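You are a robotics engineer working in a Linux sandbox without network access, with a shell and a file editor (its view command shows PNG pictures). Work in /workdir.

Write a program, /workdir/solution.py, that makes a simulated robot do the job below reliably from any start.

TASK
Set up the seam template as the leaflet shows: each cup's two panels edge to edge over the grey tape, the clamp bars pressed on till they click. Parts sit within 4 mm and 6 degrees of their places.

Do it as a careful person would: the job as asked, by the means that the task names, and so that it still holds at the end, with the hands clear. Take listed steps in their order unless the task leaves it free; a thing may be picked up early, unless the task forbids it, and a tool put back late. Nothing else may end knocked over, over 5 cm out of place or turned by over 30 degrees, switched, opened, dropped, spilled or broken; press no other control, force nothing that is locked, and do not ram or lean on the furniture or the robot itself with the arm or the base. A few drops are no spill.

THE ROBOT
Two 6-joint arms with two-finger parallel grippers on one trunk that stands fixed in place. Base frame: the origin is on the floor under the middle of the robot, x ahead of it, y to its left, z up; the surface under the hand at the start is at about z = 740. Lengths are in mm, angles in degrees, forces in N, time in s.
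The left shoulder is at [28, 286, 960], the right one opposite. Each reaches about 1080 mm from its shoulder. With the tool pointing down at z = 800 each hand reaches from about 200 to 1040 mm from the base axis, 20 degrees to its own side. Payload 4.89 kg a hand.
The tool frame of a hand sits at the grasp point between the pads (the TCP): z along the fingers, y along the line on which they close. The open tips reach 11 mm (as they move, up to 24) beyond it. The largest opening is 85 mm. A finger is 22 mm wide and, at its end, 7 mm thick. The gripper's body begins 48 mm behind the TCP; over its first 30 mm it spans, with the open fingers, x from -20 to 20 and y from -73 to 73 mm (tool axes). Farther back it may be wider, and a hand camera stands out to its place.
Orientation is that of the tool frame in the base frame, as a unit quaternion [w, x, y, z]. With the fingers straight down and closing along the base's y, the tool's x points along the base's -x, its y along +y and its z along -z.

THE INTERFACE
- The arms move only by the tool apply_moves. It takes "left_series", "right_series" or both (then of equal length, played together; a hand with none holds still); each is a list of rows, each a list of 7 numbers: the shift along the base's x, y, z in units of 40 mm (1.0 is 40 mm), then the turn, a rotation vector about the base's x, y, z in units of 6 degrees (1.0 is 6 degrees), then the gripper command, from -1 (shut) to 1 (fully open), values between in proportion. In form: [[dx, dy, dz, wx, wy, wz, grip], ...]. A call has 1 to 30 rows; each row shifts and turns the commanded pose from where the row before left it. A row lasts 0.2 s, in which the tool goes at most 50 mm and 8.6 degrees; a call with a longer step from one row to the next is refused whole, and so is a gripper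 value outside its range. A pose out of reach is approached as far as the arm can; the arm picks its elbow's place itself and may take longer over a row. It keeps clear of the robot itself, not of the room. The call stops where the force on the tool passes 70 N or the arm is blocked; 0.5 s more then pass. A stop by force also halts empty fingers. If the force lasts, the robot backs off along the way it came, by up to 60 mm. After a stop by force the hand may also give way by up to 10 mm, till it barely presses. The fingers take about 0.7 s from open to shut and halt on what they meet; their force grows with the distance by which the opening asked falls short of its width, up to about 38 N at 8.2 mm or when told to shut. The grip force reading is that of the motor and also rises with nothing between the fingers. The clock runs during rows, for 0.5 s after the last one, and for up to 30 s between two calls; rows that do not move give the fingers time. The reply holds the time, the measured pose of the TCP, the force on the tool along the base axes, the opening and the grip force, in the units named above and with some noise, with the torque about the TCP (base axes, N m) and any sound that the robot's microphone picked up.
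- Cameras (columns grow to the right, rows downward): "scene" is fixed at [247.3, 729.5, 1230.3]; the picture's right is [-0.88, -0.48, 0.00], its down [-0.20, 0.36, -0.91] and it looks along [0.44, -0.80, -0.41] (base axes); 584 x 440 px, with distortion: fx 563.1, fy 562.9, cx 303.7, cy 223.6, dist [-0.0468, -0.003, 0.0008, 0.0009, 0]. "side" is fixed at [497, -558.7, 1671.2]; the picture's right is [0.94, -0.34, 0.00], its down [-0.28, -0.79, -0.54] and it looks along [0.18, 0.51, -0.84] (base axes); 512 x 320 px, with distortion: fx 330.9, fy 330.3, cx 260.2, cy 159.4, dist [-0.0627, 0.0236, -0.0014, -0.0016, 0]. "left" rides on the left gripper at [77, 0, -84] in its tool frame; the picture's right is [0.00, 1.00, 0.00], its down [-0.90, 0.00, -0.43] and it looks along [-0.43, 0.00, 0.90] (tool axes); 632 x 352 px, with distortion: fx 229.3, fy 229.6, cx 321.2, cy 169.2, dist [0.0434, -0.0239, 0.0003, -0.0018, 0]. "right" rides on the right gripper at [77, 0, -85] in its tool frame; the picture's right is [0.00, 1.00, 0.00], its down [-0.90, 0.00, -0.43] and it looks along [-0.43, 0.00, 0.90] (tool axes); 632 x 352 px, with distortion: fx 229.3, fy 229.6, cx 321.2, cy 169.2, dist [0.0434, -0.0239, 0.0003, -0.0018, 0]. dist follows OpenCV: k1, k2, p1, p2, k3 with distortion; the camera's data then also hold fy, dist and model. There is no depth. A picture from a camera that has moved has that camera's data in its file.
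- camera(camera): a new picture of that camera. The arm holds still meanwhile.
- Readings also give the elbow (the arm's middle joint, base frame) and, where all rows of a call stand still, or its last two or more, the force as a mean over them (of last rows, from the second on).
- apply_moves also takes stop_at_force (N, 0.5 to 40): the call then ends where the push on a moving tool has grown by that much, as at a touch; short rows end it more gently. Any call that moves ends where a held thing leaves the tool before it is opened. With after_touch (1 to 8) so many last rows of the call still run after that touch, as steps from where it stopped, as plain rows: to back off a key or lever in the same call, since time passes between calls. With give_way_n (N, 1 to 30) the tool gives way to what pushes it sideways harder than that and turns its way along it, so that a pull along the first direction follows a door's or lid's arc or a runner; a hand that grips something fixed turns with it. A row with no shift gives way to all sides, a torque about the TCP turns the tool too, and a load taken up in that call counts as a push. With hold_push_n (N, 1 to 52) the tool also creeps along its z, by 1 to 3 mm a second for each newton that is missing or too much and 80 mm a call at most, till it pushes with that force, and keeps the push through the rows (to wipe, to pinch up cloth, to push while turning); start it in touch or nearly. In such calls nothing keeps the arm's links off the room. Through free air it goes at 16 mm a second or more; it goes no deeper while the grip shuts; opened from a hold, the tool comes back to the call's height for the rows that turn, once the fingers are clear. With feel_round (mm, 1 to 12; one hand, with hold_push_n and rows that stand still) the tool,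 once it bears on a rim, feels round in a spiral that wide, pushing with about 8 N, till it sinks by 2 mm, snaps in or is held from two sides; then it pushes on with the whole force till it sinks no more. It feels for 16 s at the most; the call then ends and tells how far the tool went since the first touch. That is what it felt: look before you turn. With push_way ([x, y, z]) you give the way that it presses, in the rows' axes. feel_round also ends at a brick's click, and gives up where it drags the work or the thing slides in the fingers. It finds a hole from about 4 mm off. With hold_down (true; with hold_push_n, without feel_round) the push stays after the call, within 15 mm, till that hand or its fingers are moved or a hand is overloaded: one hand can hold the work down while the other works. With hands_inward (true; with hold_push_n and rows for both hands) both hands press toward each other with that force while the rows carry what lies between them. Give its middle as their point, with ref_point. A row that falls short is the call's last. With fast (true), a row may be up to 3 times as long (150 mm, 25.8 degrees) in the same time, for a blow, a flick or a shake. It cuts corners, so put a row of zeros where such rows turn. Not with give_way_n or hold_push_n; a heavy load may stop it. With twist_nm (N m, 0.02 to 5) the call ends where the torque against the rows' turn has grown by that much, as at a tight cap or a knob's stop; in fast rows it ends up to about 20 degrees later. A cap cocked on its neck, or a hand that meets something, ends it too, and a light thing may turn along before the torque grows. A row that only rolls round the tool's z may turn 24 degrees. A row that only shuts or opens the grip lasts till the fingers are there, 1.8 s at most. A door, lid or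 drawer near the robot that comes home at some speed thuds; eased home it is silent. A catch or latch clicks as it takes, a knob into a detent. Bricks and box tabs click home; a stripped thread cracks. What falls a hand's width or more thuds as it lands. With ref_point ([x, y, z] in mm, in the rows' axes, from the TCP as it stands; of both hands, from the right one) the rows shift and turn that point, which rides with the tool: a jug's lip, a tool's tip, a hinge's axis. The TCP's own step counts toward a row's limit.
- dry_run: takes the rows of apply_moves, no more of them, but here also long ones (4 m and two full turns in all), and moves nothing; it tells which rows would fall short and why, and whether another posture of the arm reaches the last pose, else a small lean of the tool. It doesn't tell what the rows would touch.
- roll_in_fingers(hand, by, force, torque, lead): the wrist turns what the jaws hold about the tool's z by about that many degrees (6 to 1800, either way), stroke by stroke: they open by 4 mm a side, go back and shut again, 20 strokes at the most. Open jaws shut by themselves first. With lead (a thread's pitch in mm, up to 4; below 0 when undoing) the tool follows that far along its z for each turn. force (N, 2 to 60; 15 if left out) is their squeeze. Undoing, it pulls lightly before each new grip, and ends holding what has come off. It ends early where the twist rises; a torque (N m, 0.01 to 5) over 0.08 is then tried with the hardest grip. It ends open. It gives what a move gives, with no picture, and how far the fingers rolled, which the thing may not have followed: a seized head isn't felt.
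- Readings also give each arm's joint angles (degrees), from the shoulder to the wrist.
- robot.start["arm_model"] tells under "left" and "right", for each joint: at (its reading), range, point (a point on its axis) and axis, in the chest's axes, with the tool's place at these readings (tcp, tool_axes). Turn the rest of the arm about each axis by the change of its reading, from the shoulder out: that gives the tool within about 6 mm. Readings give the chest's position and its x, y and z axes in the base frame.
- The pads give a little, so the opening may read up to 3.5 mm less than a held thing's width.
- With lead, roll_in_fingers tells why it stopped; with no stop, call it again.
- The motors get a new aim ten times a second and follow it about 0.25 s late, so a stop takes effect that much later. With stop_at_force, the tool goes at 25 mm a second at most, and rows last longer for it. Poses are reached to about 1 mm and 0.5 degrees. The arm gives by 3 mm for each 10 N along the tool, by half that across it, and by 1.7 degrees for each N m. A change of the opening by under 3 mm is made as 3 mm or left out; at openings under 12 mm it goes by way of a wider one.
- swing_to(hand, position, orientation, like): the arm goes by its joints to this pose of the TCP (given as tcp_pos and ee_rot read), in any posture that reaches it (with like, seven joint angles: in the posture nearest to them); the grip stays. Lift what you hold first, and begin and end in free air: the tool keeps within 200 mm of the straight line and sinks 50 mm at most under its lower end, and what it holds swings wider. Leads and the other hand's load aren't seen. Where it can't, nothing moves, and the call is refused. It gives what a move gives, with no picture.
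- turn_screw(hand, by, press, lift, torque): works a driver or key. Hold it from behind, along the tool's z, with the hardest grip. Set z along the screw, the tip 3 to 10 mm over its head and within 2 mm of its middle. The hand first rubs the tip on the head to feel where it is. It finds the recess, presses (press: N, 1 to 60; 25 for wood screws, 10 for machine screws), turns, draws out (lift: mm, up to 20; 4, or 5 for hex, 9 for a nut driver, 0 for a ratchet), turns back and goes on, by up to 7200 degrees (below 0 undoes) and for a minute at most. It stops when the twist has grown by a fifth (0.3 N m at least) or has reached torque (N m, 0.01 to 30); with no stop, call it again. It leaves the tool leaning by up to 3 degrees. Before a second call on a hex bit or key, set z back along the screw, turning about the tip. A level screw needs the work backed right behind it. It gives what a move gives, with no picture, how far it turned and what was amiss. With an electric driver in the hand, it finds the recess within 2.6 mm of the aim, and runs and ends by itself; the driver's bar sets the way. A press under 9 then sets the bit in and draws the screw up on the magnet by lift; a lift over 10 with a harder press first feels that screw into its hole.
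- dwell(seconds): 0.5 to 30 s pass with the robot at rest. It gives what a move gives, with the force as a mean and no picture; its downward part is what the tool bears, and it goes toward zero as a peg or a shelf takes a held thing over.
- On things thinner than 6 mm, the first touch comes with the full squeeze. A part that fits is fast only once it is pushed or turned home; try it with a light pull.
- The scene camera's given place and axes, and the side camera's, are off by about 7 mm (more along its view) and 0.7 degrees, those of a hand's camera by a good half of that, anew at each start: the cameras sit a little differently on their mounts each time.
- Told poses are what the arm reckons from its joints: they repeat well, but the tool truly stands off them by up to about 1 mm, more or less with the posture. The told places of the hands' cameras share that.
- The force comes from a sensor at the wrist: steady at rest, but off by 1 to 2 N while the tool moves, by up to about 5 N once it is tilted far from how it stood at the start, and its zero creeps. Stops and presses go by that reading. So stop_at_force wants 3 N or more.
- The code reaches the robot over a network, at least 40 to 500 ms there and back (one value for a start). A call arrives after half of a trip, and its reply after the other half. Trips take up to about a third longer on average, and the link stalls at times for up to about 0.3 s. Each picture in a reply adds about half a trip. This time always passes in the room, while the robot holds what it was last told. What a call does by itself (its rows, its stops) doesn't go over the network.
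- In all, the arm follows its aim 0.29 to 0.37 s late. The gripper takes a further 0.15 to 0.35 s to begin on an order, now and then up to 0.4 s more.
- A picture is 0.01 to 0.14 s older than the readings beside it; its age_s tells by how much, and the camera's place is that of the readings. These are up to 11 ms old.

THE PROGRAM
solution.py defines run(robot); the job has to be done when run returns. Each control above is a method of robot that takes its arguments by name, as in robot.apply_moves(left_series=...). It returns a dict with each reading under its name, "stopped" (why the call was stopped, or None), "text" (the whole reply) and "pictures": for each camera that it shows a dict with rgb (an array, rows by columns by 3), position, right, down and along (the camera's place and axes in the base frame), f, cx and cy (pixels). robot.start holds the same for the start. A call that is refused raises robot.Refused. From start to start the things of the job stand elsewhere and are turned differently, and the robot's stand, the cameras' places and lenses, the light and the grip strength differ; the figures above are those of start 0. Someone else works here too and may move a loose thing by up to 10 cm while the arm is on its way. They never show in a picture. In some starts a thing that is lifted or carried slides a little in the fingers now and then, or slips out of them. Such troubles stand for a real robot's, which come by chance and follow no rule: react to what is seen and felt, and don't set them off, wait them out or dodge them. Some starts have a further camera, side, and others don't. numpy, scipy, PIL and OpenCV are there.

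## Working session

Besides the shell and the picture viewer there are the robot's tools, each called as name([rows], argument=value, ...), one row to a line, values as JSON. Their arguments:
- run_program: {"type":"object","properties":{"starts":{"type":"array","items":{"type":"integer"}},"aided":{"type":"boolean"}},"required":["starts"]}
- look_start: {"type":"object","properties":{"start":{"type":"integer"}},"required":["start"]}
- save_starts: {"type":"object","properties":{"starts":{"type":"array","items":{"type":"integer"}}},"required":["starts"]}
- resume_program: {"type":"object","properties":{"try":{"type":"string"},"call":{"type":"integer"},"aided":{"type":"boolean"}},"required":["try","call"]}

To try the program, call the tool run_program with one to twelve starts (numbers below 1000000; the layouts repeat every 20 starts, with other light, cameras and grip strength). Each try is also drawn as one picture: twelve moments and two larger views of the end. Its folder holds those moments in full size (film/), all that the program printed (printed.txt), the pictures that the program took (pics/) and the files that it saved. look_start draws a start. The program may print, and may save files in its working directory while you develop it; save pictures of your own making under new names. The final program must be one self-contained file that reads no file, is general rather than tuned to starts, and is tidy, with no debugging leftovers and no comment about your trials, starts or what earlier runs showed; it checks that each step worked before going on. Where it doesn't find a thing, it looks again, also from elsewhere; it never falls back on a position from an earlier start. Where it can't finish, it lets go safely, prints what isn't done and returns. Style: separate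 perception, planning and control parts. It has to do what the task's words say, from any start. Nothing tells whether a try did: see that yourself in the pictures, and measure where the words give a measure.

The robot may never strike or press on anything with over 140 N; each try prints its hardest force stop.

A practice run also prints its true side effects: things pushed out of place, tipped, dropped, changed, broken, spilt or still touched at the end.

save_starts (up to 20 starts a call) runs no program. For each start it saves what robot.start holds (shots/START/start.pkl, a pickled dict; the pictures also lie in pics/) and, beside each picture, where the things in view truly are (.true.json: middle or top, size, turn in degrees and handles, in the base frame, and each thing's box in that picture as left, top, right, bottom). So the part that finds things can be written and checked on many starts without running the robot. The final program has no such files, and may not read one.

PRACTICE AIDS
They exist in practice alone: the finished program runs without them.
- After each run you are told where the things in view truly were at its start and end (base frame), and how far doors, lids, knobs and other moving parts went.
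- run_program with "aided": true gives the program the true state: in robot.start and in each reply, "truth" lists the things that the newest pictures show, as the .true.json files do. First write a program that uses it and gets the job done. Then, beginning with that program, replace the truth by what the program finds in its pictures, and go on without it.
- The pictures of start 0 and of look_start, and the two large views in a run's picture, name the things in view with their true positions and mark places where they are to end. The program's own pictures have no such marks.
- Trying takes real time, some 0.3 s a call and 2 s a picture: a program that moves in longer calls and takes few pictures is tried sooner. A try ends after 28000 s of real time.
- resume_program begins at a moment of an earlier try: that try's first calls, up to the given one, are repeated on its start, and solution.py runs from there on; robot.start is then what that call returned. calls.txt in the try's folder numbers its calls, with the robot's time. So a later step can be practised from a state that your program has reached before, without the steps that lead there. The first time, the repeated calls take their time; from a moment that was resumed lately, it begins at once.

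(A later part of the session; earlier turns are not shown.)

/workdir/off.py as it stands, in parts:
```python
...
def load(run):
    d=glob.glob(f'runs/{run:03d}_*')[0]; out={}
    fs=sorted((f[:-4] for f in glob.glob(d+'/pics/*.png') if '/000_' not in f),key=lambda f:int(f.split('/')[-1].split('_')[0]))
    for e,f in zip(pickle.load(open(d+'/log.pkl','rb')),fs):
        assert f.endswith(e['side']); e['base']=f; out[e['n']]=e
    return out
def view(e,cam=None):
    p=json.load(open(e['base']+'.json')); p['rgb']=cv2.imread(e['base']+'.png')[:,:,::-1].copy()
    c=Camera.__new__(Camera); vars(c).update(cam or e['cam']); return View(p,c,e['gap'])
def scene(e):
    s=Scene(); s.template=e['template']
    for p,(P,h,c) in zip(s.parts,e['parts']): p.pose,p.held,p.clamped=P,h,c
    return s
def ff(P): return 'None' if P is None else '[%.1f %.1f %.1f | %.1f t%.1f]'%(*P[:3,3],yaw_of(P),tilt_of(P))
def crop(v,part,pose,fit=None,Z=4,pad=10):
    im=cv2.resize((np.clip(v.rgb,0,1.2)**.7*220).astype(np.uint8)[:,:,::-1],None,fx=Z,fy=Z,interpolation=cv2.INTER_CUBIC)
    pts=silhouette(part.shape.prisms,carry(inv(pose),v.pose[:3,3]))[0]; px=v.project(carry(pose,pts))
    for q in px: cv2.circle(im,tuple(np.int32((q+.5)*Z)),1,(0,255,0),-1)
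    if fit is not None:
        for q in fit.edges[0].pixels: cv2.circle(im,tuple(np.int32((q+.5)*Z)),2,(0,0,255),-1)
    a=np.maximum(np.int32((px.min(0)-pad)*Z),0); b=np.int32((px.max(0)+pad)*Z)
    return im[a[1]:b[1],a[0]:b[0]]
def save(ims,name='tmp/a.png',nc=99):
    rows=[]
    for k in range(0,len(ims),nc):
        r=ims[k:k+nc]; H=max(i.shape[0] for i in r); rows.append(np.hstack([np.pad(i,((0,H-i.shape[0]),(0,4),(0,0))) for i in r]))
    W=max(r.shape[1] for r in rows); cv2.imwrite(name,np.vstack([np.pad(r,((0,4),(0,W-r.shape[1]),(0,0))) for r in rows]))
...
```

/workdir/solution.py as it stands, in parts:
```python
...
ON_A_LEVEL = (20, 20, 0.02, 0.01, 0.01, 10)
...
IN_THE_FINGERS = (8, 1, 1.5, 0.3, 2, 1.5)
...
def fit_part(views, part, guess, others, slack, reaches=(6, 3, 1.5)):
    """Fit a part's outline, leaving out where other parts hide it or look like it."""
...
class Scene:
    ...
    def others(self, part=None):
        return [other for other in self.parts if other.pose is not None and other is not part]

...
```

View /workdir/tmp/a.png

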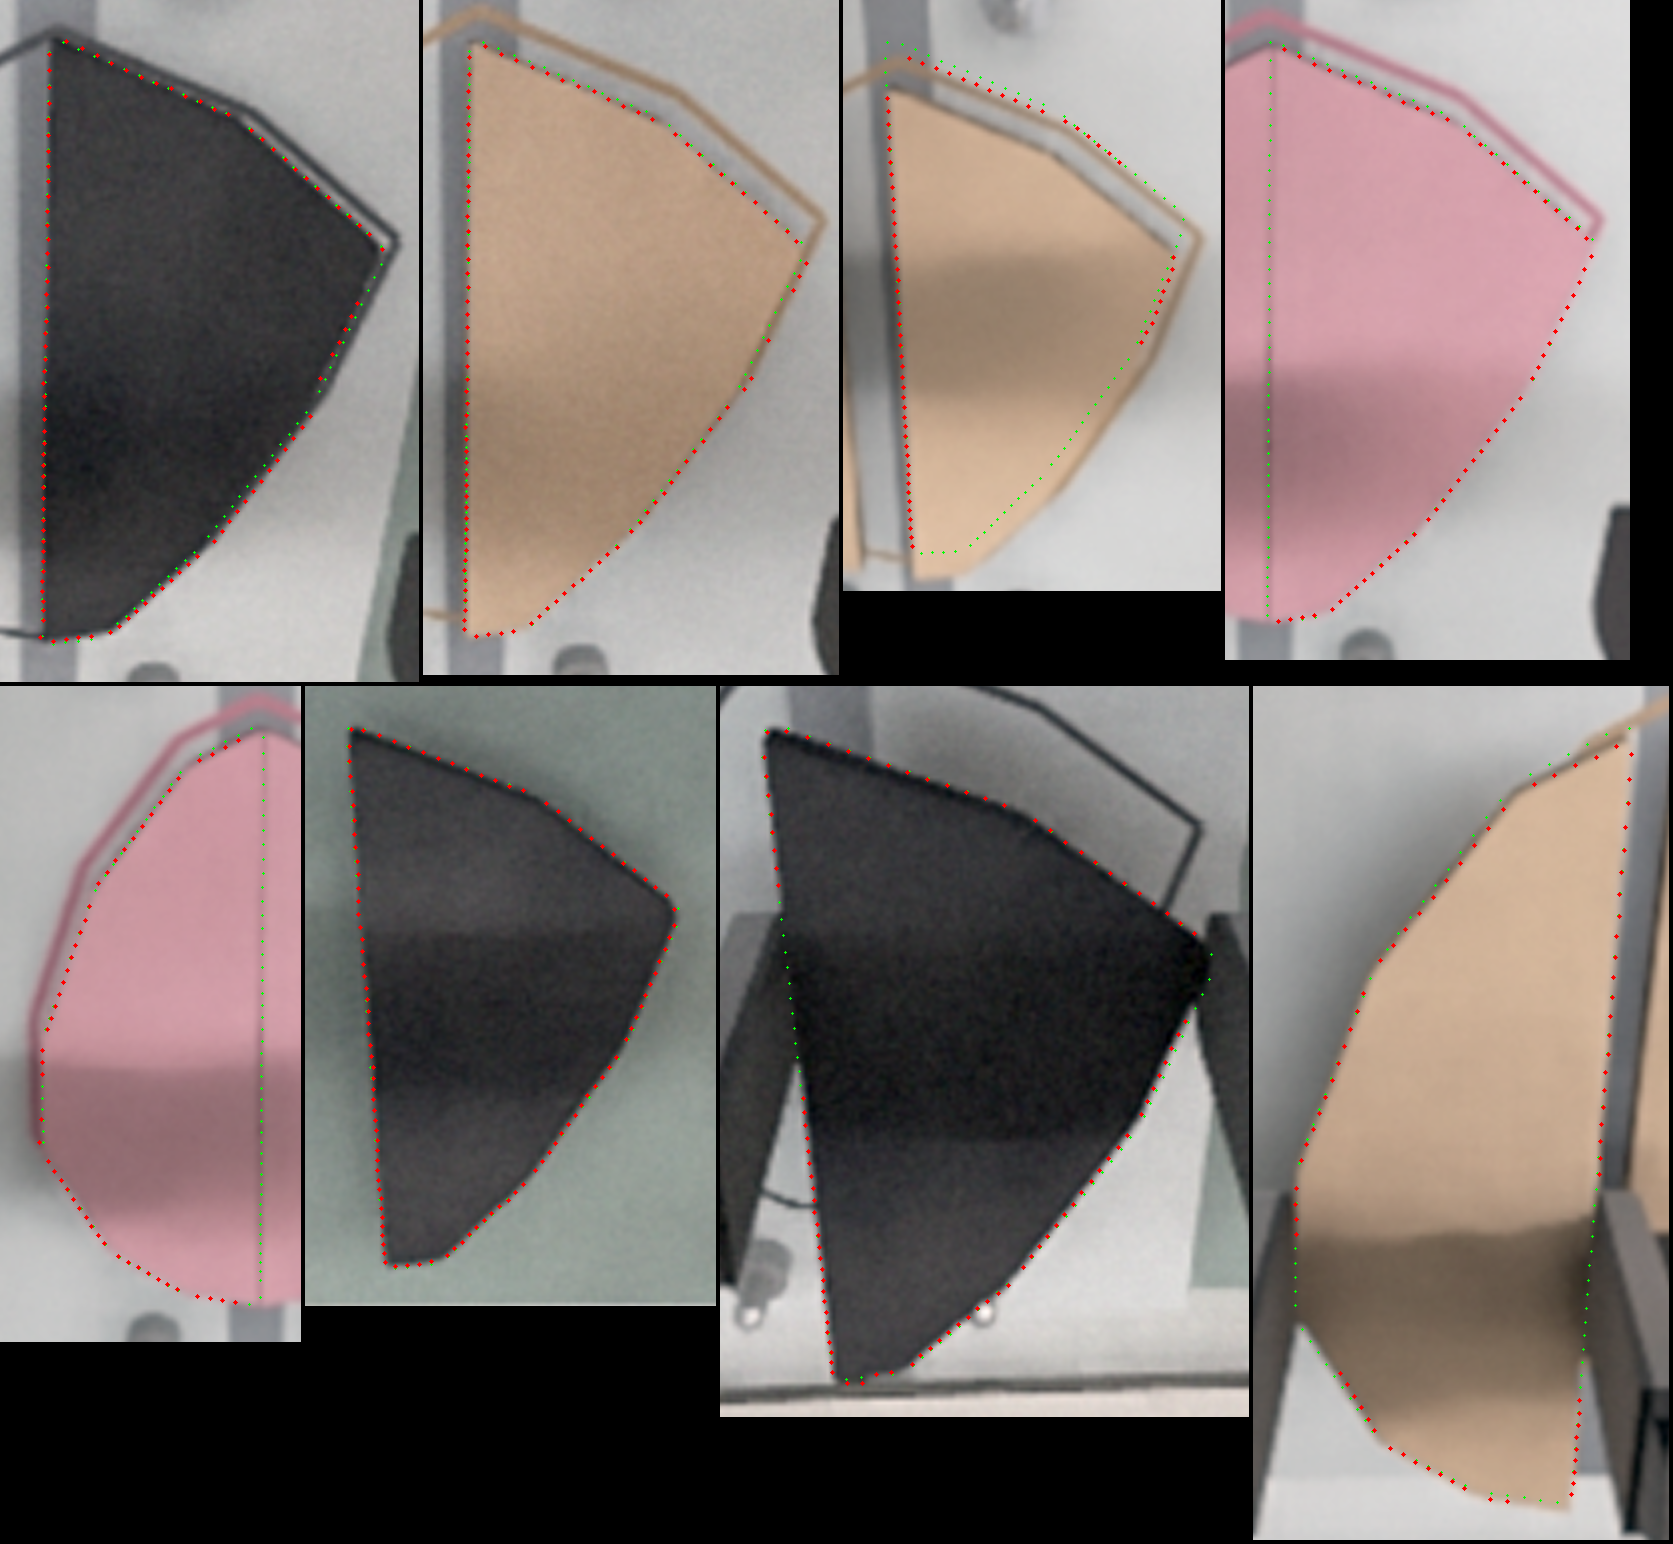

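```bash
cd /workdir && cat runs/009*/trace.txt | cut -c1-150 | sed -n '/> clamp pink/,/inspect black/p' | grep  "^  #" | head -60; python - <<'E'
import json,glob
for s in (1,3,14,17,0,7):
    T={}
    for f in glob.glob(f'shots/{s}/pics/*.true.json'):
        d=json.load(open(f)); d=d['things'] if isinstance(d,dict) else d
        for t in d:
            if 'bar' in t['name'] or 'templ' in t['name']: T[tuple(t['centre'])]=t
    print(s,[(t['name'][:5],t['centre'],t['yaw'],t.get('tilt'),t.get('foot_top_z')) for t in T.values() if t.get('tilt') or t['centre'][2]<753])
E
```

```text
  #263 525s r n8 g- [609.5, -286.3, 826.5] F [-0.6, -0.8, 0.5] gap 28.4  
  #264 picture right
  #265 528s r n4 g- [610.0, -284.0, 816.6] F [-0.4, -1.2, 0.8] gap 28.4  
  #266 530s r n8 g6.0 [609.5, -284.6, 786.0] F [-0.6, -0.5, 0.6] gap 28.4  
  #267 533s r n6 g3.5 [608.8, -285.9, 781.7] F [-0.7, -1.0, 1.0] gap 28.4  
  #268 535s r n3 g- [608.8, -285.8, 781.6] F [-0.6, -1.3, 0.5] gap 12.1  
  #269 537s r n8 g6.0 [608.9, -285.8, 816.1] F [-0.8, -1.1, 0.2] gap 12.1  
  #270 541s r n12 g- [783.8, -151.4, 815.3] F [-0.8, -0.9, 0.7] gap 12.1  
  #271 picture right
  #272 543s r n4 g- [784.3, -152.3, 815.6] F [-0.7, -0.8, 0.5] gap 12.1  
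  #273 545s r n3 g6.0 [783.7, -152.9, 806.7] F [-0.5, -0.4, 1.1] gap 12.1  
  #274 picture right
  #275 547s r n3 g- [784.3, -152.6, 805.1] F [-0.1, -0.4, 1.0] gap 12.1  
  #276 551s r n16 g6.0 [784.5, -152.5, 796.0] F [-0.2, -0.7, 1.9] gap 12.1  stopped in row 14 (right hand): the force on the tool changed by as much a
  #277 553s r n13 g22.0 [784.0, -152.7, 794.8] F [-1.3, -1.2, 1.1] gap 12.1 snap stopped in row 8 (right hand): the force on the tool changed by as mu
  #278 555s r n3 g- [784.0, -152.7, 794.9] F [-0.7, -1.2, 0.8] gap 22.0  
  #279 557s r n5 g- [784.5, -152.5, 810.1] F [0.1, -0.9, 0.2] gap 22.0  
  #280 561s r n16 g- [578.0, -149.1, 826.5] F [-0.3, -0.5, 0.9] gap 28.1  
  #281 picture right
  #282 569s r n29 g- [577.9, -148.8, 826.9] F [-0.3, -1.2, 0.9] gap 28.1  
  #283 picture right
  #284 571s r n4 g- [577.9, -148.7, 816.8] F [-0.3, -1.1, 1.6] gap 28.1  
  #285 574s r n8 g6.0 [577.8, -148.5, 785.4] F [-0.4, -1.1, 1.3] gap 28.1  
  #286 576s r n5 g3.5 [578.0, -149.2, 781.2] F [-0.7, -0.6, 1.4] gap 28.1  
  #287 578s r n3 g- [577.9, -149.2, 781.1] F [-0.6, -0.7, 1.3] gap 12.1  
  #288 580s r n9 g6.0 [577.4, -149.6, 820.2] F [0.0, -1.0, -0.1] gap 12.1  
  #289 585s r n16 g- [784.0, -196.2, 820.4] F [-1.3, -1.2, 0.0] gap 12.1  
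  #290 picture right
  #291 587s r n4 g- [786.4, -196.8, 819.4] F [-0.6, -1.1, 1.0] gap 12.1  
  #292 589s r n4 g6.0 [786.2, -196.7, 806.3] F [0.0, -1.2, 1.0] gap 12.1  
  #293 picture right
  #294 591s r n3 g- [786.4, -196.9, 804.2] F [-0.1, -1.2, 1.0] gap 12.1  
  #295 592s r n2 g- [786.0, -196.0, 805.0] F [-0.7, -1.5, 0.9] gap 12.1  
  #296 594s r n2 g- [784.9, -196.3, 804.9] F [-0.2, -1.1, 0.7] gap 12.1  
  #297 595s r n2 g- [786.2, -197.0, 805.0] F [-0.4, -1.3, 0.7] gap 12.1  
  #298 597s r n17 g6.0 [786.2, -196.9, 801.9] F [-1.4, -1.3, 1.3] gap 12.1  stopped in row 6 (right hand): the force on the tool changed by as much as
  #299 598s r n2 g6.0 [786.4, -196.6, 805.5] F [0.1, -1.1, 0.2] gap 12.1  
  #300 picture right
  #301 600s r n2 g- [786.5, -197.0, 804.7] F [-0.5, -1.5, 1.2] gap 12.1  
  #302 602s r n2 g- [786.0, -195.9, 804.7] F [-0.7, -1.5, 0.4] gap 12.1  
  #303 603s r n2 g- [786.0, -195.8, 804.6] F [-0.7, -1.0, 1.0] gap 12.1  
  #304 604s r n2 g- [785.5, -197.3, 804.3] F [0.1, -0.8, 0.5] gap 12.1  
  #305 608s r n16 g6.0 [785.7, -197.2, 795.6] F [-0.8, -1.0, 2.1] gap 12.1  stopped in row 14 (right hand): the force on the tool changed by as much a
  #306 611s r n13 g22.0 [785.6, -196.9, 794.2] F [-1.0, -2.1, 4.8] gap 12.1 snap stopped in row 10 (right hand): the force on the tool changed by as m
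  #307 612s r n3 g- [785.4, -197.0, 793.8] F [-0.4, -1.6, 1.2] gap 22.0  
1 [('clamp', [548.0, -127.0, 755.0], 171.0, 15, [740.0, 769.0]), ('seam ', [720.0, 5.0, 748.0], -90.0, 0, [740.0, 756.0])]
3 [('clamp', [552.0, -114.0, 755.0], 9.0, 18, [740.0, 770.0]), ('seam ', [720.0, 5.0, 748.0], -90.0, 0, [740.0, 756.0])]
14 [('clamp', [545.0, -47.0, 754.0], 12.0, 12, [740.0, 769.0]), ('seam ', [720.0, 105.0, 748.0], -90.0, 0, [740.0, 756.0])]
17 [('clamp', [498.0, -226.0, 755.0], 168.0, 14, [740.0, 770.0]), ('seam ', [670.0, -45.0, 748.0], -90.0, 0, [740.0, 756.0])]
0 [('clamp', [541.0, 102.0, 749.0], 176.0, 0, [740.0, 759.0]), ('seam ', [720.0, -45.0, 748.0], -90.0, 0, [740.0, 756.0])]
7 [('clamp', [493.0, -1.0, 749.0], 176.0, 0, [740.0, 759.0]), ('seam ', [670.0, 55.0, 748.0], -90.0, 0, [740.0, 756.0])]
```

```bash
cd /workdir && cat > t7.py <<'E'
from off import *
L=load(9); ims=[]
for n,i in((264,11),(281,8),(283,8),(271,11),(274,11),(293,8)):
    e=L[n]; v=view(e); s=scene(e); p=s.parts[i]
    f=fit_part([v],p,p.pose,s.others(p),IN_THE_FINGERS if p.held else ON_A_LEVEL); print(n,ff(f.pose),f.support)
    ims.append(crop(v,p,f.pose,f,Z=5,pad=12))
save(ims,nc=6)
print([t for t in L[33]['truth'] if 'templ' in t['name']])
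E
python t7.py; grep -n "drag" -A14 runs/008*/solution.py | head -60
```

```text
264 [609.6 -284.9 747.8 | 161.6 t0.0] 0.8055555555555556
281 [577.5 -148.6 747.8 | 90.0 t0.0] 1.0
283 [577.7 -148.9 747.8 | 89.9 t0.0] 0.8194444444444444
271 [784.6 -150.1 781.9 | 179.9 t0.5] 0.8333333333333334
274 [784.1 -151.4 773.1 | 180.0 t0.3] 0.8421052631578947
293 [785.3 -195.6 773.3 | 0.4 t0.5] 0.8210526315789474
[{'name': 'seam template', 'centre': [785.0, -45.0, 759.0], 'size': [390.0, 180.0, 22.0], 'yaw': -90.0, 'tilt': 0, 'foot_top_z': [748.0, 770.0]}, {'name': 'seam template board', 'centre': [720.0, -45.0, 748.0], 'size': [860.0, 320.0, 16.0], 'yaw': -90.0, 'tilt': 0, 'foot_top_z': [740.0, 756.0]}, {'name': 'seam template leaflet', 'centre': [1021.0, -3.0, 873.0], 'size': [420.0, 193.0, 265.0], 'yaw': -88.0, 'tilt': 0, 'foot_top_z': [740.0, 1005.0]}]
```

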